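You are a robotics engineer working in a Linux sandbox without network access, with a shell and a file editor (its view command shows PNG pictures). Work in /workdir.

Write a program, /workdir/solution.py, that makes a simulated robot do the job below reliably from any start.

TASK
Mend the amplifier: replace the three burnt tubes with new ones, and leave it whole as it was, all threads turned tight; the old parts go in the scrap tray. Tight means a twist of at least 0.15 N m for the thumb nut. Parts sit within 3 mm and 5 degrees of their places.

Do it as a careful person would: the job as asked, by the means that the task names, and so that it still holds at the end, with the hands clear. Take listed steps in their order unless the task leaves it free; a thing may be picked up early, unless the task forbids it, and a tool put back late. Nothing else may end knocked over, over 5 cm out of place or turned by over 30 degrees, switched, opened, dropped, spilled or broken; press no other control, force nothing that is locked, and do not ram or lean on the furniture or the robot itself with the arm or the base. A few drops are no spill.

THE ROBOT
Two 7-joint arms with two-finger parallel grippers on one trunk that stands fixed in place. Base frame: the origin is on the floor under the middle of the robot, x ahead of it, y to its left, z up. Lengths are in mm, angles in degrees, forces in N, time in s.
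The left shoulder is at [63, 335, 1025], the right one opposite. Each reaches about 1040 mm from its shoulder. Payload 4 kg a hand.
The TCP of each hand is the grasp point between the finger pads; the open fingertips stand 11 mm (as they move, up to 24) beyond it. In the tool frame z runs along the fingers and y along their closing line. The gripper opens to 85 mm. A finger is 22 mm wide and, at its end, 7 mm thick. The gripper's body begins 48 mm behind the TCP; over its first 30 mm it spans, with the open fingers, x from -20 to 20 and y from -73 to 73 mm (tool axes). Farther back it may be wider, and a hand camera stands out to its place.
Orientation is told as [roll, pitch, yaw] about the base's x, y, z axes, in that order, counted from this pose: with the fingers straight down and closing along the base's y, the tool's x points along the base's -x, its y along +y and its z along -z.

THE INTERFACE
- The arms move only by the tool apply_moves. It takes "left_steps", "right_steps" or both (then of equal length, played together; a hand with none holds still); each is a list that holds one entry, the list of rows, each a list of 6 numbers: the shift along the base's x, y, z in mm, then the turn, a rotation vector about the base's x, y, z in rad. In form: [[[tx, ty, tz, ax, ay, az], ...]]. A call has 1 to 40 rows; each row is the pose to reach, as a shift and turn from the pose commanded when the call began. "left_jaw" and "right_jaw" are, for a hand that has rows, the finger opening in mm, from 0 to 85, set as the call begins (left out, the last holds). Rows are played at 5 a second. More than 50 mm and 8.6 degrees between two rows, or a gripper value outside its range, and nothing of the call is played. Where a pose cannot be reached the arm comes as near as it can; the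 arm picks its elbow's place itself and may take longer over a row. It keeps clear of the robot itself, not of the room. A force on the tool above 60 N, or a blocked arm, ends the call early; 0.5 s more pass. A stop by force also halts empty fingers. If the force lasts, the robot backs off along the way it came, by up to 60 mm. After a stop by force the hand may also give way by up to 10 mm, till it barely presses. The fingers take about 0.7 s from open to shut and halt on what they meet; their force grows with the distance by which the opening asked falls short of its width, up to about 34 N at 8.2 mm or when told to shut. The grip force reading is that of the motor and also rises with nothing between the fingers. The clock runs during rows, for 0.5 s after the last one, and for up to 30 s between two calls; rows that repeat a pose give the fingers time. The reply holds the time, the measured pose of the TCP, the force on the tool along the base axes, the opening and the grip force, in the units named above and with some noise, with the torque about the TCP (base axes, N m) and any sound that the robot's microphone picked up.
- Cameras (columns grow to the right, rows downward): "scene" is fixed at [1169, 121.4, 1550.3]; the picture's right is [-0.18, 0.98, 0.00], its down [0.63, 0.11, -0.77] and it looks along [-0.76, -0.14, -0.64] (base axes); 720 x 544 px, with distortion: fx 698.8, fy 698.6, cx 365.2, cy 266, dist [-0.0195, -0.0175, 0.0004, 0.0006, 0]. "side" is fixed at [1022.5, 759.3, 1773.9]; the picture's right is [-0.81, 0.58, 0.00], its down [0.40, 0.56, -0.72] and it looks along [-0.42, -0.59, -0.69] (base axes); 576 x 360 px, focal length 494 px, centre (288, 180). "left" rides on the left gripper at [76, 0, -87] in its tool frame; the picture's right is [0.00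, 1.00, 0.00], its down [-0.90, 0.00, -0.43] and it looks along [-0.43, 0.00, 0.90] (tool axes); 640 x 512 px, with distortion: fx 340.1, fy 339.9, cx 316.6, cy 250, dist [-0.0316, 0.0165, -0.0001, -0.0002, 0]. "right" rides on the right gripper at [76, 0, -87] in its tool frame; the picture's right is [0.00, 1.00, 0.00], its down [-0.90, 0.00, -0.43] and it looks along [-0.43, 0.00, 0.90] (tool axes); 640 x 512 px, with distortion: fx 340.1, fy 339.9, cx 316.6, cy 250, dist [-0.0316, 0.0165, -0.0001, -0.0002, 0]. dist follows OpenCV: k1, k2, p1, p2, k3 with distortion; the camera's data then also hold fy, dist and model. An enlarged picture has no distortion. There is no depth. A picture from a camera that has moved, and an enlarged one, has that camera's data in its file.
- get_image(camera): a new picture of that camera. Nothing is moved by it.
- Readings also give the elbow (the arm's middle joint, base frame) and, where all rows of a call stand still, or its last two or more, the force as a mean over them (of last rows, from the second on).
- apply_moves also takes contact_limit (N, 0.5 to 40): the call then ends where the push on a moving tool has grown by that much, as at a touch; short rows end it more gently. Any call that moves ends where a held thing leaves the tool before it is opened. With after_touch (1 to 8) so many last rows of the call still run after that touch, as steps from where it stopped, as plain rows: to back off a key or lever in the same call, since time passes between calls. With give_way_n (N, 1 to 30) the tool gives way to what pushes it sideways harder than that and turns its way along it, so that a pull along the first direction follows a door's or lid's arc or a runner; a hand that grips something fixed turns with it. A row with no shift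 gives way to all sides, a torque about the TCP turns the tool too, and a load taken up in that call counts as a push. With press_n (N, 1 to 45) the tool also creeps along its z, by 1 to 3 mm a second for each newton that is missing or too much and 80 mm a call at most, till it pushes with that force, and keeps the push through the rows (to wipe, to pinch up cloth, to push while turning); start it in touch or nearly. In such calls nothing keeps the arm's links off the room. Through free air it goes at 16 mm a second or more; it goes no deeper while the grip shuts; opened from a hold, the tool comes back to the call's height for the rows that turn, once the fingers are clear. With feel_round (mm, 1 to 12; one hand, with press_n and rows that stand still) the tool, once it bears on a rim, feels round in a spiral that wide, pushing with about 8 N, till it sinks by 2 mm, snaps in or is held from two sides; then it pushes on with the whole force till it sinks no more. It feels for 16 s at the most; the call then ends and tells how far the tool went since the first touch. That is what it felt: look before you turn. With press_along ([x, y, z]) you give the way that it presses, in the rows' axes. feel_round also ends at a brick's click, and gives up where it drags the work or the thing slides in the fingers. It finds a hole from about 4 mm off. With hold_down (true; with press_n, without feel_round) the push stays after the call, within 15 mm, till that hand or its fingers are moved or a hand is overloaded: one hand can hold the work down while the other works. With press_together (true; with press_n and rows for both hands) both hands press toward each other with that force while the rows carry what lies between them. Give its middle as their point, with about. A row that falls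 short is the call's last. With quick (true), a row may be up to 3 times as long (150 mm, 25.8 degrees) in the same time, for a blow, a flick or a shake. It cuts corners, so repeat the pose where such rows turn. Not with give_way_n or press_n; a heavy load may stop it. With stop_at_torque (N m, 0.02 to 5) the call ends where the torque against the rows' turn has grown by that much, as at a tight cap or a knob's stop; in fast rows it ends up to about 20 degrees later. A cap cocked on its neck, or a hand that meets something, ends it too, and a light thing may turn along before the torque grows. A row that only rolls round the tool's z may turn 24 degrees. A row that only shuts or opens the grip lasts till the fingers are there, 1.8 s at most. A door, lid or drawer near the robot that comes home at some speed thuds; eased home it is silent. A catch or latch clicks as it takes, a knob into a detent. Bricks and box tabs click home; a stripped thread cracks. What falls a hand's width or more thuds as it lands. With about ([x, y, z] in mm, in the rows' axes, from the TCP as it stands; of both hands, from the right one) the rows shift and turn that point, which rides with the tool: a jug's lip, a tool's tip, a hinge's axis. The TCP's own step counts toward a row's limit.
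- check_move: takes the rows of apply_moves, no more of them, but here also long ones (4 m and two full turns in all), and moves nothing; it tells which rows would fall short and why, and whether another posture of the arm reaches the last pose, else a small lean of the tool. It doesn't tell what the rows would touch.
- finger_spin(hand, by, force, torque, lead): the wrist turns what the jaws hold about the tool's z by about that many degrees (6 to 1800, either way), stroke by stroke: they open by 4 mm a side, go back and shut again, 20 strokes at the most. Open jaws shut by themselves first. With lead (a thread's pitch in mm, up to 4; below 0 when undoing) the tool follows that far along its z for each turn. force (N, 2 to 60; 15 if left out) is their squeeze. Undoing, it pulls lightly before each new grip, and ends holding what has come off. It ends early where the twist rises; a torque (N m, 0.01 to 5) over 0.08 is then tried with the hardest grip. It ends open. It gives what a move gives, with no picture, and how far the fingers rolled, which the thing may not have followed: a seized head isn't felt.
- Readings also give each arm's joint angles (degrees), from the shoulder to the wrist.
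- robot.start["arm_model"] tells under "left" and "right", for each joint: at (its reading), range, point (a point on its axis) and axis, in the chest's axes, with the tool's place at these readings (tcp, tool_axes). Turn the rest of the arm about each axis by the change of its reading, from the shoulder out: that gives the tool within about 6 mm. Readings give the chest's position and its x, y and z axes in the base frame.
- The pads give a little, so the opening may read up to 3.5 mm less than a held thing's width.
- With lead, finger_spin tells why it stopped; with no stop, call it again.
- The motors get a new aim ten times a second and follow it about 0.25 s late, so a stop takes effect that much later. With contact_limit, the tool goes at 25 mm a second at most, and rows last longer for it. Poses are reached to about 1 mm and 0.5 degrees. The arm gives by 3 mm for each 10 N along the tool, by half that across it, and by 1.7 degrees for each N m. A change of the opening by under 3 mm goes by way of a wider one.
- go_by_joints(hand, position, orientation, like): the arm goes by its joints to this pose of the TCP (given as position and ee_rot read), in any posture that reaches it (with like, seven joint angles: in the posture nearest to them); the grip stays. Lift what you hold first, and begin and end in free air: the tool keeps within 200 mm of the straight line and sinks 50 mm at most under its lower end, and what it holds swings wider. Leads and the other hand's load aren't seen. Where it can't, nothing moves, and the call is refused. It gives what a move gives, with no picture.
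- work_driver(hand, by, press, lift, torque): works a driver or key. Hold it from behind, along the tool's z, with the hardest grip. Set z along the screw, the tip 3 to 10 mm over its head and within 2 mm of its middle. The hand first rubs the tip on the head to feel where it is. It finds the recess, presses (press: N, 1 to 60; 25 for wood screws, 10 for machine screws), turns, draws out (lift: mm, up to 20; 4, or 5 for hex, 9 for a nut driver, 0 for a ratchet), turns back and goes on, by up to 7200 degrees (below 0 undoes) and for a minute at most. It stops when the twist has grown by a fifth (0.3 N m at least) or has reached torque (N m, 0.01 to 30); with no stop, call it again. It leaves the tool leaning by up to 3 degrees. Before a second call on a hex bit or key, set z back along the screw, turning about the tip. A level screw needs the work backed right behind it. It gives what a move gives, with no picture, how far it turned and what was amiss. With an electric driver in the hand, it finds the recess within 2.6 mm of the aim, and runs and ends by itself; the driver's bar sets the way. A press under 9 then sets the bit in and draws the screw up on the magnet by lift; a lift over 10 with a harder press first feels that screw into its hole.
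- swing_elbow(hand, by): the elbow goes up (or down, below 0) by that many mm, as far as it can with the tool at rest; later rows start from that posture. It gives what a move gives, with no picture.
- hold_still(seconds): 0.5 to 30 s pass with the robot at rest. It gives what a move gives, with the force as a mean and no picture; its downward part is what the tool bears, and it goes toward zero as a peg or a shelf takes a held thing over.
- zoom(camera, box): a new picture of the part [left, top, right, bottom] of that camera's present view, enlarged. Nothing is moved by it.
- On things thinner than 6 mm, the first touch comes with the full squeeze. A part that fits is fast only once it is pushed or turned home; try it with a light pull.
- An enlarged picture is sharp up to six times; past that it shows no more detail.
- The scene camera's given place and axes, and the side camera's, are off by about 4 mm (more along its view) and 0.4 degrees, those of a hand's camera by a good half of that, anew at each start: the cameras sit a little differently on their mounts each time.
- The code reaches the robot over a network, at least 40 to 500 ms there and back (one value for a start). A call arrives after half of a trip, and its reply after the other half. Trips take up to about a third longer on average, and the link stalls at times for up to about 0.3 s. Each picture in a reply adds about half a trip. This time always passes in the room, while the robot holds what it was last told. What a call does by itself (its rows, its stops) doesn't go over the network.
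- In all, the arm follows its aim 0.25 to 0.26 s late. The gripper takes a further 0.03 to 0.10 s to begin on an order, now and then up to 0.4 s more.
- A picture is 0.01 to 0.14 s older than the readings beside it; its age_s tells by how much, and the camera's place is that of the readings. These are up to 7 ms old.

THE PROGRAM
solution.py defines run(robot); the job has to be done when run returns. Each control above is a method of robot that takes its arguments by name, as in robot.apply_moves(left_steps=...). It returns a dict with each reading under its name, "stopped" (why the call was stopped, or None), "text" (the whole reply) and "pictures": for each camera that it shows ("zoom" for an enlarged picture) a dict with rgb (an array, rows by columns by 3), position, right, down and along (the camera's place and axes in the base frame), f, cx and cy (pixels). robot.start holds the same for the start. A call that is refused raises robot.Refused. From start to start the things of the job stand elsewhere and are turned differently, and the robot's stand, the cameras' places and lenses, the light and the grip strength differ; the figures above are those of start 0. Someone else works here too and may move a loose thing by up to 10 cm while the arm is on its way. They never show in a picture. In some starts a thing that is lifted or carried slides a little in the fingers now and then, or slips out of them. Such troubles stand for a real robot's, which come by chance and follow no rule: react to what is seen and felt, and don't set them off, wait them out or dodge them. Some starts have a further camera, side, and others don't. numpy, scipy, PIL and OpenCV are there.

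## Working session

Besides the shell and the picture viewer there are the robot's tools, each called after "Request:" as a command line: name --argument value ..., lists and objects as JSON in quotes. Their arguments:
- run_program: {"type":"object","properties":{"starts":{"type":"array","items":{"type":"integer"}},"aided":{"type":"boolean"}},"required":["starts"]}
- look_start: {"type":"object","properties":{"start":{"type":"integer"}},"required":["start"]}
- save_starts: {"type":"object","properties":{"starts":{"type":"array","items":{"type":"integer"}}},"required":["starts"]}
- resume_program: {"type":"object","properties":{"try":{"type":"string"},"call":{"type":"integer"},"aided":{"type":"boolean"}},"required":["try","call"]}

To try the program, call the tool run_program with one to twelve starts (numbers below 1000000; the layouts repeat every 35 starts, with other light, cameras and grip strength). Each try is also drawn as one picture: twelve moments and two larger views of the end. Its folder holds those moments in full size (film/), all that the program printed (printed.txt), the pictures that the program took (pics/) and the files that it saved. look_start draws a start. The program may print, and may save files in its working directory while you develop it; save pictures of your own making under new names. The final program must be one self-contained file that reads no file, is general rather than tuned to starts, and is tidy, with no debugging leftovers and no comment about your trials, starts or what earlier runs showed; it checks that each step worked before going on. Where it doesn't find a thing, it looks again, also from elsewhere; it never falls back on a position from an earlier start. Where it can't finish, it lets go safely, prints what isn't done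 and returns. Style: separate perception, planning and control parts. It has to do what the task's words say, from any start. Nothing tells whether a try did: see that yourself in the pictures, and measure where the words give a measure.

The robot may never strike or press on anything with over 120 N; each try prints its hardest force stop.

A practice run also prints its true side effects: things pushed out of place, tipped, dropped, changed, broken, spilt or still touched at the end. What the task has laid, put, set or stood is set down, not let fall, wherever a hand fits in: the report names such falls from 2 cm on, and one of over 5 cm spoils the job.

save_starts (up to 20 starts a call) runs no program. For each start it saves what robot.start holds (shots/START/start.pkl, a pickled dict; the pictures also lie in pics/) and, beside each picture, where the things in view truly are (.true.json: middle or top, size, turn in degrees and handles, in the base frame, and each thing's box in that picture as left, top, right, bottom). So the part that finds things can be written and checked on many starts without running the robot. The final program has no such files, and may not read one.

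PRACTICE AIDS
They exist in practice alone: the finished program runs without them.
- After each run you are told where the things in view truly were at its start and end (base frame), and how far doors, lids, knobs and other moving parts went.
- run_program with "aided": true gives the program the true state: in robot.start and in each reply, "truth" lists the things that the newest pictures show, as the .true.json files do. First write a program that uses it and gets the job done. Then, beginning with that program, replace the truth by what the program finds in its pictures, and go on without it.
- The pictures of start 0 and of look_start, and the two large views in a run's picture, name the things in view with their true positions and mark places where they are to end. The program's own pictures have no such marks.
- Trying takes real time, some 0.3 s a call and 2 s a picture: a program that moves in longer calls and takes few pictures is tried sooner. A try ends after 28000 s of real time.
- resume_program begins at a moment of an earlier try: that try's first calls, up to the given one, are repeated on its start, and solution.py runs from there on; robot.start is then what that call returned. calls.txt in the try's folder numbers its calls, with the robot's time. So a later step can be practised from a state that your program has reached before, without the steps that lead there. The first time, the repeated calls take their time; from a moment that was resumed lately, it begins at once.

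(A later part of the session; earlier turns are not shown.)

```bash
cd /workdir; cat src/54_job.py
```

```text
class Handler:
    """Picks things up, carries them and sets them down."""

    def __init__(self, crew, planner, lookout):
        self.crew, self.planner, self.lookout, self.scene = crew, planner, lookout, planner.scene

    def plan(self, shape, goals, holds=None):
        """A hand, a hold and a stance to take a thing to one of the goals; None where there is no way."""
        thing = self.lookout.make_sure(shape)
        hands = {hand.arm: hand for hand in self.crew.hands if not hand.load}
        arms = {arm: 1.0 * (hand in self.crew.parked) for arm, hand in hands.items()}
        plan = self.planner.transfer(arms, thing, holds or holds_of(shape), goals)
        return plan and (hands[plan[0]], *plan[1:])

    def approach(self, hand, shape, stance):
        """Bring the open fingers round a thing, after a last look at it from above."""
        thing = self.scene[shape]
        self.crew.travel(hand, self.planner.hover(hand.arm, stance.tool, thing, False), [stance.tool], stance.jaw)
        in_socket = shape.kind and self.scene.is_on(thing, AMPLIFIER) and thing.tilt < 3
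        self.lookout.recheck(hand, AMPLIFIER if in_socket else shape)
        tool = self.scene[shape].pose @ thing.pose.inverse() @ stance.tool
        hover = hand.pose
        if hand.feel(hand.arm.within_reach(tool.raised(40)), tool.raised(20), tool) and hand.pose.gap(tool)[0] > 2.5:
            hand.glide(hover, speed=60.0)
            raise Astray(shape, thing.middle)
        hand.settle(tool)

    def grasp(self, hand, shape, hold, stance):
        self.approach(hand, shape, stance)
        hand.stay(jaw=0)
        if not -3.5 < hand.opening - width_of(shape, hold.grip) < 2.0:
            hand.stay(jaw=stance.jaw)
            hand.rise(70)
            raise Astray(shape, self.scene[shape].middle)
        self.lift(hand, shape, hold.grip)

    def lift(self, hand, shape, grip):
        hand.load = Thing(shape, grip)
        self.scene.drop(shape)
        if hand.feel(hand.pose.raised(20), hand.arm.within_reach(hand.pose.raised(32)), speed=20.0, limit=25.0):
            self.release(hand, hand.opening + 10)
            raise Trouble(f"the {shape.name} does not come free")

    def carry(self, shape, goals):
        """Have a thing in hand just above one of the goals. Gives the hand and its stance at that goal."""
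        if not self.crew.holder_of(shape):
            plan = self.plan(shape, goals)
            if not plan:
                raise Trouble(f"no way was found to take hold of the {shape.name}")
            self.grasp(plan[0], shape, *plan[1:])
        hand = self.crew.holder_of(shape)
        for _ in range(3):
            planned = self.planner.best_stance(hand.arm, shape, hand.load.pose, goals)
            if not planned:
                break
            there = Thing(shape, planned.goal.world(self.scene))
            self.crew.travel(hand, self.planner.hover(hand.arm, planned.tool, there, True), [planned.tool])
            if planned.goal.base:
                self.lookout.recheck(hand, planned.goal.base)
            self.lookout.check_load(hand)
            stance = self.planner.stance(hand.arm, shape, hand.load.pose, planned.goal, 60.0)
            if stance and max(stance.tool.gap(planned.tool)) < 12:
                return hand, stance
        raise Trouble(f"the {shape.name} cannot be put in its place as it is held")

    def lower(self, hand, stance, start, end, limit, speed=10.0):
        """Come down on a stance from start mm above it till there is a touch. Gives the height that is left."""
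        if not hand.feel(hand.arm.within_reach(stance.tool.raised(max(start, 30))), stance.tool.raised(start)):
            hand.settle(stance.tool.raised(start))
            hand.feel(stance.tool.raised(end), speed=speed, limit=limit)
        return self.height(hand, stance)

    @staticmethod
    def height(hand, stance):
        return hand.pose.p[2] - stance.tool.p[2]

    def set_down(self, shape, goals, too_high=6.0):
        hand, stance = self.carry(shape, goals)
        if not -7.0 < self.lower(hand, stance, 12, -9, 3.0) < too_high:
            hand.rise(40)
            raise Trouble(f"the {shape.name} did not come down where it should")
        self.release(hand, stance.jaw, stance.goal.world(self.scene))

    def release(self, hand, jaw, pose=None):
        thing, hand.load = hand.carried(), None
        self.scene.put(Thing(thing.shape, pose or thing.pose))
        hand.stay(jaw=jaw)
        hand.rise(60)

    def put_aside(self, hand):
        """Get rid of a load safely; at worst it is lowered onto the bare bench just as it is held."""
        shape, spots = hand.load.shape, []
        for goals in self.planner.places_aside(shape, hand.carried().middle):
            spots += [goal.pose for goal in goals if not goal.base]
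            try:
                return self.set_down(shape, goals)
            except Astray:
                raise
            except Trouble:
                continue
        if spots:
            self.crew.travel(hand, hand.arm.within_reach(Pose(spots[0].at_height(self.scene.level + 170).p, TOOL_DOWN)))
        if not spots or not hand.feel(hand.pose.at_height(self.scene.level), limit=3.0):
            raise Trouble(f"there is no safe place for the {shape.name}")
        self.release(hand, hand.opening + 14)
        self.lookout.sought[shape] = [self.scene[shape].middle]


class Repair:
    """The steps of the job. Each goes by what the scene holds, so it can be begun again after a mishap."""

    TRIES = 6
    NUT_THREAD, NUT_PITCH, TIGHT = 6.0, 1.0, 0.25
    UPRIGHT_HOLD = holds_of(NUT)[0]

    def __init__(self, robot):
        self.scene = Scene(BENCH_LEVEL)
        self.planner = Planner(self.scene)
        self.crew = Crew(robot, self.planner)
        self.lookout = Lookout(self.crew, self.planner)
        self.handler = Handler(self.crew, self.planner, self.lookout)
        self.sockets = {RECTIFIER: RECTIFIER_SOCKET, POWER: POWER_SOCKET}
        self.undone = []

    def run(self):
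        if self.attempt("find the amplifier", self.lookout.survey) and self.attempt("take off the thumb nut", self.take_off_nut):
            if self.attempt("take off the guard", self.take_off_guard):
                self.change_tubes()
            if self.attempt("put the guard back", self.put_on_guard):
                self.attempt("screw the thumb nut tight", self.put_on_nut)
        for hand in self.crew.hands:
            self.attempt(f"take the {hand.name} hand clear", self.crew.park, hand)
        print("\n".join(["Not done:"] + self.undone) if self.undone else "The amplifier is mended.")

    def attempt(self, what, step, *arguments):
        """Try a step till it works. If it does not, note that and free the hands."""
        reason = None
        for count in range(self.TRIES):
            try:
                for base in (AMPLIFIER, TRAY):
                    if base in self.scene:
                        self.lookout.make_sure(base)
                step(*arguments)
                return True
            except Astray as astray:
                self.lookout.sought[astray.shape], reason = [astray.near], astray
            except Missing as missing:
                reason = missing
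                break
            except Trouble as trouble:
                reason = trouble
                if count % 2:
                    self.free_hands()
        self.free_hands()
        self.undone.append(f"{what}: {reason}")
        return False

    def free_hands(self):
        for hand in self.crew.hands:
            try:
                if hand.load:
                    self.handler.put_aside(hand)
            except Astray as astray:
                self.lookout.sought[astray.shape] = [astray.near]
            except Trouble as trouble:
                print(f"The {hand.name} hand could not let go: {trouble}")

    def sits_at(self, shape, place, within=2.5):
        """Whether a thing is believed to be at this place of the amplifier."""
        if self.crew.holder_of(shape):
            return False
        pose = self.scene[AMPLIFIER].pose.inverse() @ self.lookout.make_sure(shape).pose
        return np.linalg.norm(pose.p - place.p) < within and angle_between(pose.axis, place.axis) < 4

    def check_seat(self, hand, shape, place):
        """Look whether a part that was let go sits where it belongs."""
        seen = self.lookout.measure(hand, shape)
        if seen.support < STILL_THERE:
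            raise Astray(shape, seen.middle)
        self.scene.put(seen)
        if not self.sits_at(shape, place):
            raise Trouble(f"the {shape.name} does not sit in its place")
        self.scene.put(Thing(shape, self.scene[AMPLIFIER].pose @ place))

    # ---- The thumb nut

    def take_off_nut(self):
        if self.sits_at(NUT, NUT_SEAT, self.NUT_THREAD + 3):
            self.unscrew()
        self.handler.set_down(NUT, self.planner.nut_rests())

    def straddle_nut(self, goals):
        """Put the open fingers of a hand that can take the nut to a goal straight round it on its stud."""
        plan = self.handler.plan(NUT, goals, [self.UPRIGHT_HOLD])
        if not plan:
            raise Trouble("no hand reaches the thumb nut")
        self.handler.approach(plan[0], NUT, plan[2])
        return plan[0]

    def spin_nut(self, hand, way, **options):
        """A few turns; the fingers first go to a height at which they cannot miss the nut or rub on the guard."""
        lowest = (self.scene[AMPLIFIER].pose @ NUT_SEAT @ self.UPRIGHT_HOLD.grip.inverse()).p
        z = np.clip(hand.pose.p[2], lowest[2], lowest[2] + self.NUT_THREAD + 1)
        hand.settle(Pose(self.scene[NUT].pose.at_height(z).p, turn_onto(hand.pose.axis, -UP) @ hand.pose.R))
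        return hand.call("finger_spin", hand=hand.name, by=1800 * way, lead=self.NUT_PITCH * way, **options)["stopped"] or ""

    def unscrew(self):
        hand = self.straddle_nut(self.planner.nut_rests())
        for count in range(9):
            stopped = self.spin_nut(hand, -1, force=20 if count < 4 else 34)
            if stopped or count > 2:
                hand.stay(jaw=0)
                if hand.opening > width_of(NUT) - 3.5 and not hand.feel(hand.pose.raised(8), speed=8.0, limit=4.0):
                    return self.handler.lift(hand, NUT, self.UPRIGHT_HOLD.grip)
                hand.stay(jaw=width_of(NUT) + 12)
        hand.rise(60)
        raise Trouble("the thumb nut does not come off")

    def put_on_nut(self):
        if not self.sits_at(NUT, NUT_SEAT, self.NUT_THREAD + 3):
            self.start_nut()
        hand = self.straddle_nut([Goal(AMPLIFIER, NUT_SEAT)])
        tight = any("torque asked for" in self.spin_nut(hand, 1, force=20, torque=self.TIGHT) and self.resists(hand) for _ in range(8))
        hand.stay(jaw=width_of(NUT) + 18)
        hand.rise(60)
        self.scene.put(Thing(NUT, self.scene[AMPLIFIER].pose @ NUT_SEAT))
        if not tight:
            raise Trouble("the thumb nut does not get tight")
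        self.check_seat(hand, NUT, NUT_SEAT)

    def start_nut(self):
        """Sink the nut over the plain tip of the stud till it meets the thread."""
        for _ in range(3):
            hand, stance = self.handler.carry(NUT, [Goal(AMPLIFIER, NUT_SEAT)])
            if self.handler.lower(hand, stance, 24, 1, 3.0) > self.NUT_THREAD + 3.5:
                hand.feel_round(4, 6)
            if self.handler.height(hand, stance) < self.NUT_THREAD + 3.5:
                return self.handler.release(hand, stance.jaw, stance.goal.world(self.scene).raised(self.NUT_THREAD))
            hand.rise(30)
        raise Trouble("the thumb nut does not go onto its stud")

    def resists(self, hand):
        """Whether the nut stands up to more than the twist that counts as tight."""
        hand.stay(jaw=0)
        start = hand.pose
        turns = [Pose(start.p, yawed(-1.5 * count) @ start.R) for count in range(1, 21)]
        stopped = hand.play(start, turns, stop_at_torque=self.TIGHT + 0.03) or ""
        hand.stay(jaw=width_of(NUT) + 12)
        return "torque grew" in stopped

    # ---- The guard

    def take_off_guard(self):
        self.handler.set_down(GUARD, GUARD_RESTS)

    def put_on_guard(self):
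        if self.sits_at(GUARD, GUARD_SEAT):
            return
        for _ in range(3):
            hand, stance = self.handler.carry(GUARD, [Goal(AMPLIFIER, GUARD_SEAT)])
            self.handler.lower(hand, stance, 27, -4, 4.0, 15.0)
            for _ in range(3):
                if self.handler.height(hand, stance) > 3:
                    hand.feel_round(4, 8)
            if self.handler.height(hand, stance) < 4:
                self.handler.release(hand, stance.jaw, stance.goal.world(self.scene))
                return self.check_seat(hand, GUARD, GUARD_SEAT)
            hand.rise(30)
        raise Trouble("the guard does not go onto its posts")

    # ---- The tubes

    def change_tubes(self):
        if self.attempt("tell which preamp tube is burnt", self.lookout.tell_preamps_apart):
            self.sockets[PREAMP] = min(PREAMP_SOCKETS, key=lambda along: abs(along - self.scene[AMPLIFIER].pose.local(self.scene[PREAMP.burnt].middle)[1]))
        for kind in self.sockets:
            self.attempt(f"scrap the {kind.burnt.name}", self.scrap, kind.burnt)
        still_in = [rider.shape for rider in self.scene.riders(AMPLIFIER)]
        for kind in sorted((kind for kind in self.sockets if kind.burnt not in still_in), key=self.hardship):
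            self.attempt(f"put in the {kind.new.name}", self.put_in, kind)

    def hardship(self, kind):
        """Standing tubes go first: they may hide or hem in the others."""
        return (self.scene[kind.new].tilt > 5) - self.scene[kind.new].support if kind.new in self.scene else 2.0

    def scrap(self, shape):
        self.lookout.make_sure(TRAY)
        if self.crew.holder_of(shape) or not self.scene.is_on(self.lookout.make_sure(shape), TRAY):
            self.handler.set_down(shape, self.planner.tray_goals(shape), too_high=35.0)
            pins = self.scene[shape].pose
            self.scene.put(Thing(shape, Pose(pins.p, yawed(bearing(pins.axis)) @ spin([0, 1, 0], 90))))
            self.lookout.review_tray(shape)

    def put_in(self, kind):
        shape, place = kind.new, seat(self.sockets[kind])
        if self.sits_at(shape, place):
            return
        goals = [Goal(AMPLIFIER, place)]
        if not self.crew.holder_of(shape):
            self.make_handy(shape, goals)
        for _ in range(3):
            hand, stance = self.handler.carry(shape, goals)
            if self.plug_in(hand, stance):
                self.handler.release(hand, stance.jaw, stance.goal.world(self.scene))
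                return self.check_seat(hand, shape, place)
            hand.rise(30, speed=25.0)
        raise Trouble(f"the {shape.name} does not go into its socket")

    def make_handy(self, shape, goals):
        """A tube that no hold takes to its socket is stood up first, or else laid with its top toward the robot."""
        stand, lay = [np.eye(3)], [yawed(yaw) @ spin([0, 1, 0], 92) for yaw in (150, 180, 210)]
        for _ in range(3):
            if self.handler.plan(shape, goals):
                return
            places = (self.planner.bench_goals(shape, self.scene[shape].middle, turns) for turns in (stand, lay))
            self.handler.set_down(shape, next((spots for spots in places if self.handler.plan(shape, spots)), []))
            self.lookout.sought[shape] = [self.scene[shape].middle]

    def plug_in(self, hand, stance):
        """Push the held tube home. Gives whether it then stands up to a light pull."""
        if self.handler.lower(hand, stance, 14, -2, 4.0, 8.0) > 4:
            hand.feel_round(5, 12)
        push_home = functools.partial(hand.feel, hand.pose.raised(-10), speed=7.0, limit=12.0)
        push_home()
        if self.handler.height(hand, stance) > 4:
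            return False
        home = hand.pose
        for _ in range(5):
            hand.play(home, [home.raised(0.8)] * 2)
            if hand.force()[2] < -2.0 or hand.pose.p[2] > home.p[2] + 1.5:
                break
        holds = hand.pose.p[2] < home.p[2] + 1.5
        push_home()
        return holds


def run(robot):
    Repair(robot).run()
```

```bash
cd /workdir; cat dev/trace.py dev/lab.py dev/ed.py dev/plantest.py dev/v1.py dev/v2.py dev/v3.py
```

```text
# ---------------- development only
import builtins, pickle, time, traceback
np.set_printoptions(precision=1, suppress=True, linewidth=200)
LOG = []; STATE = {"t": 0.0, "truth": [], "repair": None, "where": ""}
def log(*a):
    with open("log.txt", "a") as f: builtins.print(f"{STATE['t']:.0f}", *a, file=f)
def pk(t): return (t.shape.name, t.pose.p.copy(), t.pose.R.copy(), float(t.support))
def true_name(shape):
    if shape.kind: return ("burnt tube" if shape is shape.kind.burnt else "tube"), round(2 * shape.high[0])
    return {"guard": "tube guard", "amplifier": "headphone amplifier"}.get(shape.name, shape.name), None
def err(t):
    name, size = true_name(t.shape)
    c = [u for u in STATE["truth"] if u["name"] == name and (size is None or abs(u["size"][0] - size) < 1.1)]
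    if not c: return ""
    u = min(c, key=lambda u: np.linalg.norm(u["centre"] - t.middle))
    m = t.pose.point([23.5, 0, 80]) if t.shape.name == "amplifier" else t.middle
    return f"ERR{m - u['centre']} tilt{u['tilt']}"
def st(t): return "None" if t is None else f"<{t.shape.name} {t.middle} tilt{t.tilt:.0f} b{bearing(t.pose.axis) if t.tilt > 5 else t.pose.yaw:.1f} s{t.support:.2f} {err(t)}>"
def wrap(owner, name, after=None, before=None):
    old = owner[name] if isinstance(owner, dict) else getattr(owner, name)
    def new(*a, **k):
        if before: before(*a, **k)
        t0 = time.process_time()
        r = old(*a, **k)
        STATE["dt"] = time.process_time() - t0
        if after: after(r, *a, **k)
        return r
    if isinstance(owner, dict): owner[name] = new
    else: setattr(owner, name, new)
def called(r, hand, control, /, **k):
    STATE["t"] = r.get("time_s", STATE["t"])
    if r.get("truth") and r.get("pictures"): STATE["truth"] = [u for u in r["truth"] if "centre" in u]
    extra = [l for l in r["text"].split("\n") if l.startswith(("heard", "fingers rolled", "the left tool went", "the right tool went"))]
    s = r.get("stopped") or ""
    STATE["text"] = r["text"]
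    if control == "check_move" and "every row" not in r["text"]: log("  CHECK", r["text"][:260].replace("\n", " "))
    if control == "go_by_joints": log("  JUMP", hand.name, hand.reading("joint angles"))
    if extra or (s and "changed by as much" not in s): log("  ", control, hand.name, extra, s[:110], hand.pose.p, hand.opening)
    if r.get("pictures") and control in ("zoom", "get_image"):
        pic = dict(next(iter(r["pictures"].values())))
        pic["png"] = cv2.imencode(".png", pic.pop("rgb"))[1]
        stack = [f.name for f in traceback.extract_stack() if f.name not in ("new", "called", "call", "picture", "look", "<listcomp>", "<genexpr>")]
        pic.update(hand=hand.name, opening=hand.opening, truth=r.get("truth"), tag="/".join(stack[-3:]), t=STATE["t"], tool=(hand.pose.p, hand.pose.R),
                   load=hand.load and pk(hand.load), scene=[pk(t) for t in STATE["repair"].scene.things.values()], level=STATE["repair"].scene.level)
        LOG.append(pic)
wrap(Hand, "call", called)
G = globals()
wrap(G, "find", lambda r, shape, *a, **k: log(f" find#{len(LOG)} {STATE['dt']:.0f}s", shape.name, *map(st, r[:3])))
wrap(G, "confirm", lambda r, thing, views, o: traceback.extract_stack()[-3].name == "recheck" and log(f" confirm#{len(LOG) - 1}", st(r), "moved", r.pose.p - thing.pose.p))
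wrap(G, "calibrate", lambda r, mount, g, near, far, known: log(" calibrate", len(near), st(r), mount.error.p, np.degrees(rotvec(mount.error.R)).round(2).tolist()))
wrap(G, "find_in_hand", lambda r, load, view, o: log(f" inhand#{len(LOG) - 1}", st(r), "foot", (r.pose.p - load.pose.p) @ view.tool.R, f"ang{load.pose.gap(r.pose)[1]:.1f}", "prior", err(load)))
wrap(G, "cap_brightness", lambda r, tube, *a: log(" cap", tube.shape.name, r))
wrap(Lookout, "measure", lambda r, self, hand, shape: log(f" measure#{len(LOG)}", st(r), "local", self.scene[AMPLIFIER].pose.local(r.pose.p), f"{r.tilt:.1f}"))
wrap(Planner, "transfer", lambda r, self, arms, thing, holds, goals: log(f" plan {STATE['dt']:.0f}s", thing.shape.name, len(goals), r and (f"arm{r[0].outward:.0f} lean{angle_between(r[1].grip.axis, -UP):.0f} c{r[1].cost:.1f}+{r[2].cost:.1f} jaw{r[2].jaw:.0f} tilt{angle_between(r[2].tool.axis, -UP):.0f}")))
wrap(Handler, "carry", lambda r, self, shape, goals: log(" over", shape.name, r[0].name, r[1].tool.p, f"tilt{angle_between(r[1].tool.axis, -UP):.0f} c{r[1].cost:.1f} jaw{r[1].jaw:.0f} op{r[0].opening}", r[0].reading("joint angles").round()))
wrap(Handler, "approach", lambda r, self, hand, shape, stance: log(" at", shape.name, hand.name, hand.pose.p, hand.reading("joint angles").round()))
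wrap(Handler, "lower", lambda r, self, hand, stance, *a, **k: log(" lowered", hand.pose.p - stance.tool.p))
wrap(Handler, "release", before=lambda self, hand, jaw, pose=None: log(" release", hand.load.shape.name, hand.carried().pose.p - pose.p if pose else "", hand.reading("ft_force")))
wrap(Repair, "plug_in", lambda r, self, hand, stance: log(" plugged", r, hand.pose.p - stance.tool.p))
wrap(Repair, "resists", lambda r, self, hand: log(" resists", r, hand.reading("ft_torque").round(2).tolist()))
wrap(Repair, "attempt", lambda r, self, what, *a: r or log("FAILED", self.undone[-1]), lambda self, what, *a: log("STEP", what))
wrap(Hand, "glide", lambda r, self, *w, **k: r == "the arm fell short" and log("  SHORT", self.name, self.pose.p, w[-1].p, self.pose.gap(w[-1]), self.reading("joint angles"), STATE["text"][:400].replace("\n", " | ")))
def troubled(self, *a):
    Exception.__init__(self, *a); log("TROUBLE", type(self).__name__, *a, [f.name for f in traceback.extract_stack()[-7:-1] if f.name not in ("new", "__init__")])
Trouble.__init__ = troubled
def run(robot):
    repair = STATE["repair"] = Repair(robot)
    t0 = time.process_time()
    try:
        repair.run()
    except Exception:
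        log(traceback.format_exc()); builtins.print("CRASH", traceback.format_exc()[-300:])
    finally:
        log("END cpu", time.process_time() - t0)
        pickle.dump((LOG, {h.name: (h.mount.error.p, h.mount.error.R, h.mount.bias, h.mount.wood) for h in repair.crew.hands}), open("log.pkl", "wb"))
import sys,glob,time,os
sys.path.insert(0,'/workdir/dev')
from util import loadlog,sheet,save
for f in sorted(glob.glob('/workdir/src/*.py')):
    exec(compile(open(f).read(),f,'exec'))
np.set_printoptions(precision=2,suppress=True,linewidth=170)
def views_of(L,mounts,*tags,hand=None):
    o=[]
    for p in L:
        if p['tag'] in tags and hand in (None,p['hand']):
            v=View(p,mounts[p['hand']],p['opening']); v.pic=p; o.append(v)
    return o
def truth(pics,name,size=None,near=None):
    for p in pics:
        for t in p['truth'] or []:
            if t['name']==name and (size is None or t['size'][0]==size) and (near is None or near(t)): return t
def draw(view,things,zoom=1,crop=None,others=()):
    im=view.rgb.copy(); im=(255*(im/255.)**0.7).astype(np.uint8)
    im[view.clear()==0]=(im[view.clear()==0]*0.8+[0,0,40]).astype(np.uint8)
    im=cv2.resize(im,None,fx=zoom,fy=zoom,interpolation=cv2.INTER_CUBIC); al=[]
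    for t in things:
        e=placed(t.outline(view,others),t.pose)
        if not len(e): continue
        tr=view.trace(e,1)[2]
        uv=(view.project(e[:,:3])[0]+0.5)*zoom-0.5; al.append(uv)
        for (u,v),q in zip(uv,tr): cv2.circle(im,(int(round(u)),int(round(v))),1 if zoom>1 else 0,(0,255,0) if q>0.3 else (255,0,255),-1)
    if crop and al:
        al=np.vstack(al); c=(al.min(0)+al.max(0))/2; h=max(np.ptp(al,axis=0).max()*crop/2,20)
        im=cv2.getRectSubPix(im,(int(2*h),int(2*h)),tuple(map(float,c)))
    return im
RUNS=sorted(glob.glob('/workdir/runs/012_*')+glob.glob('/workdir/runs/013_*'))
import pickle
def calibrated(d):
    C=pickle.load(open('/workdir/dev/cal.pkl','rb'))[d]; M={}
    for h,(p,R) in C[0].items(): M[h]=Mount(); M[h].error=Pose(p,R)
    return loadlog(d),M,Pose(C[1]*[1,1,0]+[0,0,800],C[2])
def mean_ortho(items,xr,yr,res,plane):
    X,Y=np.meshgrid(np.arange(*xr,res),np.arange(*yr,res)); P=plane(X,Y); S=0;N=1e-3
    for v,pose in items:
        w=pose.point(P); m=v.sees(w)[...,None]; c=v.colours(w); S=S+c*m; N=N+m; v.release()
    return np.clip(255*(S/N/255)**0.7,0,255).astype(np.uint8)
from util import grid
KIND={32:RECTIFIER,30:POWER,21:PREAMP}
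def rz_map(items,rs,zs,blur=0.15,shape=None,arc=80):
    S=0;N=1e-6
    for v,pose in items:
        eye=pose.local(v.camera.p); t=np.arctan2(eye[1],eye[0])+np.radians(np.linspace(-arc,arc,25))
        R,Z,T=np.meshgrid(rs,zs,t); P=pose.point(np.stack([R*np.cos(T),R*np.sin(T),Z],-1)); tan=np.stack([-np.sin(T),np.cos(T),0*T],-1)@pose.R.T
        uv,dep=v.project(P); n=unit(v.project(P+0.1*tan)[0]-uv)[...,::-1]*[-1,1]
        f=sample(v.edge_field(blur*v.f[0]/np.median(dep)),uv); d=np.stack([n[...,0]**2-n[...,1]**2,2*n[...,0]*n[...,1]],-1)
        sz=np.linalg.norm(f,axis=-1)+1e-9; q=np.clip((f*d).sum(-1)/sz,0,1)**3*sz/(sz+0.05); m=v.sees(P)
        S=S+(q*m).sum(-1); N=N+m.sum(-1); v.release()
    return S/N
def rz_show(S,rs,zs,k=5,gain=None):
    im=cv2.applyColorMap(np.clip(S*255/(gain or S.max()),0,255).astype(np.uint8),cv2.COLORMAP_INFERNO)[::-1,:,::-1]
    im=cv2.resize(np.ascontiguousarray(im),None,fx=k,fy=k,interpolation=cv2.INTER_CUBIC)
    for r in range(int(np.ceil(rs[0])),int(rs[-1])+1):
        if r%5==0: u=int((r-rs[0])/(rs[1]-rs[0])*k+k/2); cv2.line(im,(u,0),(u,im.shape[0]),(0,110,110)); cv2.putText(im,str(r),(u,25),0,0.4,(0,255,0))
    for z in range(int(np.ceil(zs[0])),int(zs[-1])+1):
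        if z%5==0: u=int((zs[-1]-z)/(zs[1]-zs[0])*k+k/2); cv2.line(im,(0,u),(im.shape[1],u),(0,110,110)); cv2.putText(im,str(z),(2,u),0,0.4,(0,255,0))
    return im
def peaks(S,rs,zs,n=10):
    m=(S==ndimage.maximum_filter(S,7)); i,j=np.nonzero(m); o=np.argsort(-S[i,j])[:n]
    return [(round(float(zs[i[k]]),2),round(float(rs[j[k]]),2),round(float(S[i[k],j[k]]),2)) for k in o]
def standing(L,size):
    t=truth(L,'tube',size,lambda t:t['centre'][2]<870)
    if t is None or t['tilt']>3: return None
    return Pose([t['centre'][0],t['centre'][1],800 if t['foot_top_z'][0]<807 else 814])
def learn(L,M,A):
    X,Y=np.meshgrid(np.arange(470,760,4.),np.arange(A.p[1]-400,A.p[1]+580,4.)); P=np.stack([X,Y,800+0*X],-1)
    for h in M: M[h].learn_wood(np.vstack([v.colours(P)[v.sees(P)] for v in views_of(L,M,'scan','over',hand=h)]))
SHAPES={s.name:s for s in [GUARD,NUT,TRAY,HOLDER,AMPLIFIER,SOUND_PREAMP.new]+[k.new for k in KINDS]+[k.burnt for k in KINDS]}
def unpk(t): return Thing(SHAPES[t[0]],Pose(t[1],t[2]),t[3])
class Run:
    def __init__(s,d):
        s.d=d if d.startswith('/') else '/workdir/runs/'+d
        s.L,m=pickle.load(open(s.d+'/log.pkl','rb')); s.M={}
        for h,(p,R,b,w) in m.items():
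            s.M[h]=Mount(); s.M[h].error=Pose(p,R); s.M[h].bias=b; s.M[h].wood=w
    def view(s,i):
        p=dict(s.L[i]); p['rgb']=cv2.imdecode(p['png'],1); v=View(p,s.M[p['hand']],p['opening']); v.pic=p; return v
    def scene(s,i):
        sc=Scene(s.L[i]['level'])
        for t in s.L[i]['scene']: sc.put(unpk(t))
        return sc
    def load(s,i):
        l=s.L[i]['load']
        return l and Thing(SHAPES[l[0]],s.view(i).tool@Pose(l[1],l[2]))
    def tagged(s,*w): return [i for i,p in enumerate(s.L) if all(x in p['tag'] for x in w)]
def sub(p,*pairs):
    p='/workdir/'+p; s=open(p).read()
    for a,b in pairs:
        assert s.count(a)==1,(p,a,s.count(a))
        s=s.replace(a,b)
    open(p,'w').write(s)
def between(p,a,b,new):
    p='/workdir/'+p; s=open(p).read(); assert s.count(a)==1,(a,s.count(a)); i=s.index(a); j=s.index(b,i+1) if b else len(s)
    open(p,'w').write(s[:i]+new+s[j:])
exec(open('/workdir/dev/lab.py').read())
sys.path.insert(0,'/workdir')
from summ import things as tr
class Flat:
    points=np.stack(np.meshgrid(np.arange(400,900,2.),np.arange(-440,620,2.),[800.],indexing="ij"),-1)[:,:,0]; free=np.full(points.shape[:2],40.)
    def top(self,p): return 800+0*p[:,0]
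    def bare_around(self,p): return 40. if p[:,0].min()>520 and p[:,0].max()<760 else 0.
def setup(s):
    st=pickle.load(open(f'/workdir/shots/{s}/start.pkl','rb')); T=tr(s)
    chest=Pose(st['chest position'],np.array(st['chest axes']).T)
    arms={h:Kinematics(st['arm_model'][h],chest) for h in ('right','left')}
    sc=Scene(800.); sc.relief=Flat()
    a=[t for t in T if t['name']=='headphone amplifier'][0]
    A=Pose(np.r_[a['centre'][:2],800],yawed(a['yaw']+90))@Pose([-23.5,0,0])
    sc.put(Thing(AMPLIFIER,A)); sc.put(Thing(GUARD,A@GUARD_SEAT)); sc.put(Thing(NUT,A@NUT_SEAT))
    for sh,u in ((SOUND_PREAMP.new,-82),(PREAMP.burnt,-40),(POWER.burnt,36),(RECTIFIER.burnt,82)): sc.put(Thing(sh,A@seat(u)))
    t=[t for t in T if t['name']=='scrap tray']
    sc.put(Thing(TRAY,Pose(np.r_[t[0]['centre'][:2],800],yawed(t[0]['yaw']+90)) if t else Pose([A.p[0]+20,A.p[1]-280,800])))
    t=[t for t in T if t['name']=='tube holder']
    if t: sc.put(Thing(HOLDER,Pose(np.r_[t[0]['centre'][:2],800],yawed(t[0]['yaw']+90))))
    for t in T:
        if t['name']=='tube' and t['centre'][2]<870:
            sh=KIND[int(t['size'][0])].new
            R=np.eye(3) if t['tilt']<5 else yawed(float(sys.argv[2]) if len(sys.argv)>2 else 0)@spin([0,1,0],t['tilt'])
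            sc.put(Thing(sh,Pose(np.array(t['centre'])-R@sh.middle,R)))
    return arms,sc
def desc(tool): return f"{angle_between(tool.axis,-UP):.0f}"
def do(pl,arms,shape,goals,quiet=False):
    t0=time.time(); sc=pl.scene
    r=pl.transfer({a:0 for a in arms.values()},sc[shape],holds_of(shape),goals)
    if not r: print(f' [{shape.name[:9]} NONE]',end=''); return False
    arm,hold,pick=r; place=pl.best_stance(arm,shape,hold.grip,goals)
    lean=angle_between(hold.grip.axis,[0,0,-1])
    print(f" [{shape.name[:3]}{shape.name.split()[1][:3] if ' ' in shape.name else ''} {'R' if arm is arms['right'] else 'L'} h{lean:.0f} {pick.cost:.1f}/{place.cost:.1f} {time.time()-t0:.0f}s]",end='')
    sc.put(Thing(shape,place.goal.world(sc))); return place
if __name__=='__main__':
  for s in eval(sys.argv[1]):
    arms,sc=setup(s); pl=Planner(sc); print(s,end=':')
    do(pl,arms,NUT,pl.nut_rests()); do(pl,arms,GUARD,GUARD_RESTS)
    for k in KINDS:
        p=do(pl,arms,k.burnt,pl.tray_goals(k.burnt))
        if p:
            q=sc[k.burnt].pose; sc.put(Thing(k.burnt,Pose([*q.p[:2],804+k.burnt.high[0]],yawed(bearing(q.axis))@spin([0,1,0],90))))
    for k,u in sorted(zip(KINDS,(82,36,-40)),key=lambda ku:sc[ku[0].new].tilt if ku[0].new in sc else 0):
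        if k.new not in sc: continue
        for i in range(3):
            if do(pl,arms,k.new,[Goal(AMPLIFIER,seat(u))]): break
            m=sc[k.new].middle
            if do(pl,arms,k.new,pl.bench_goals(k.new,m,[np.eye(3)])): continue
            do(pl,arms,k.new,pl.bench_goals(k.new,m,[yawed(y)@spin([0,1,0],92) for y in (150,180,210)]))
    do(pl,arms,GUARD,[Goal(AMPLIFIER,GUARD_SEAT)]); do(pl,arms,NUT,[Goal(AMPLIFIER,NUT_SEAT)])
    print(flush=True)
exec(open('/workdir/dev/lab.py').read())
r=Run(sys.argv[1]); ims=[]
for i in map(int,sys.argv[2:]):
    v=r.view(i); sc=r.scene(i)
    things=[sc[TRAY]]+sc.riders(TRAY)
    im=draw(v,things); cv2.putText(im,f"{i} t={r.L[i]['t']:.0f}",(5,20),0,0.7,(255,255,0),2); ims.append(cv2.resize(im,(560,448)))
while len(ims)%3: ims.append(ims[0]*0)
cv2.imwrite('/workdir/m.png',np.vstack([np.hstack(ims[k:k+3]) for k in range(0,len(ims),3)])[...,::-1])
exec(open('/workdir/dev/lab.py').read())
r=Run(sys.argv[1]); ims=[]
for i in map(int,sys.argv[2:]):
    v=r.view(i); sc=r.scene(i)
    im=draw(v,[]); cv2.putText(im,f"{i} {r.L[i]['tag'][-34:]}",(5,20),0,0.7,(255,255,0),2); ims.append(cv2.resize(im,(420,336)))
while len(ims)%4: ims.append(ims[0]*0)
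cv2.imwrite('/workdir/m.png',np.vstack([np.hstack(ims[k:k+4]) for k in range(0,len(ims),4)])[...,::-1])
p=look_pose(np.array([600,0,800.]),250,0,62); print((p@CAMERA_ON_TOOL).local([600,0,800]))
exec(open('/workdir/dev/lab.py').read())
r=Run('020_start60'); ims=[]
n=Thing(NUT,Pose([626,27,864.4],spin([0,1,0],180)))
for i in (84,85,86):
    v=r.view(i); ims.append(cv2.resize(draw(v,[]),(560,448)))
for i in (84,85,86):
    v=r.view(i); ims.append(cv2.resize(draw(v,[n],2,2.0),(560,448)))
cv2.imwrite('/workdir/m.png',np.vstack([np.hstack(ims[k:k+3]) for k in range(0,len(ims),3)])[...,::-1])
```

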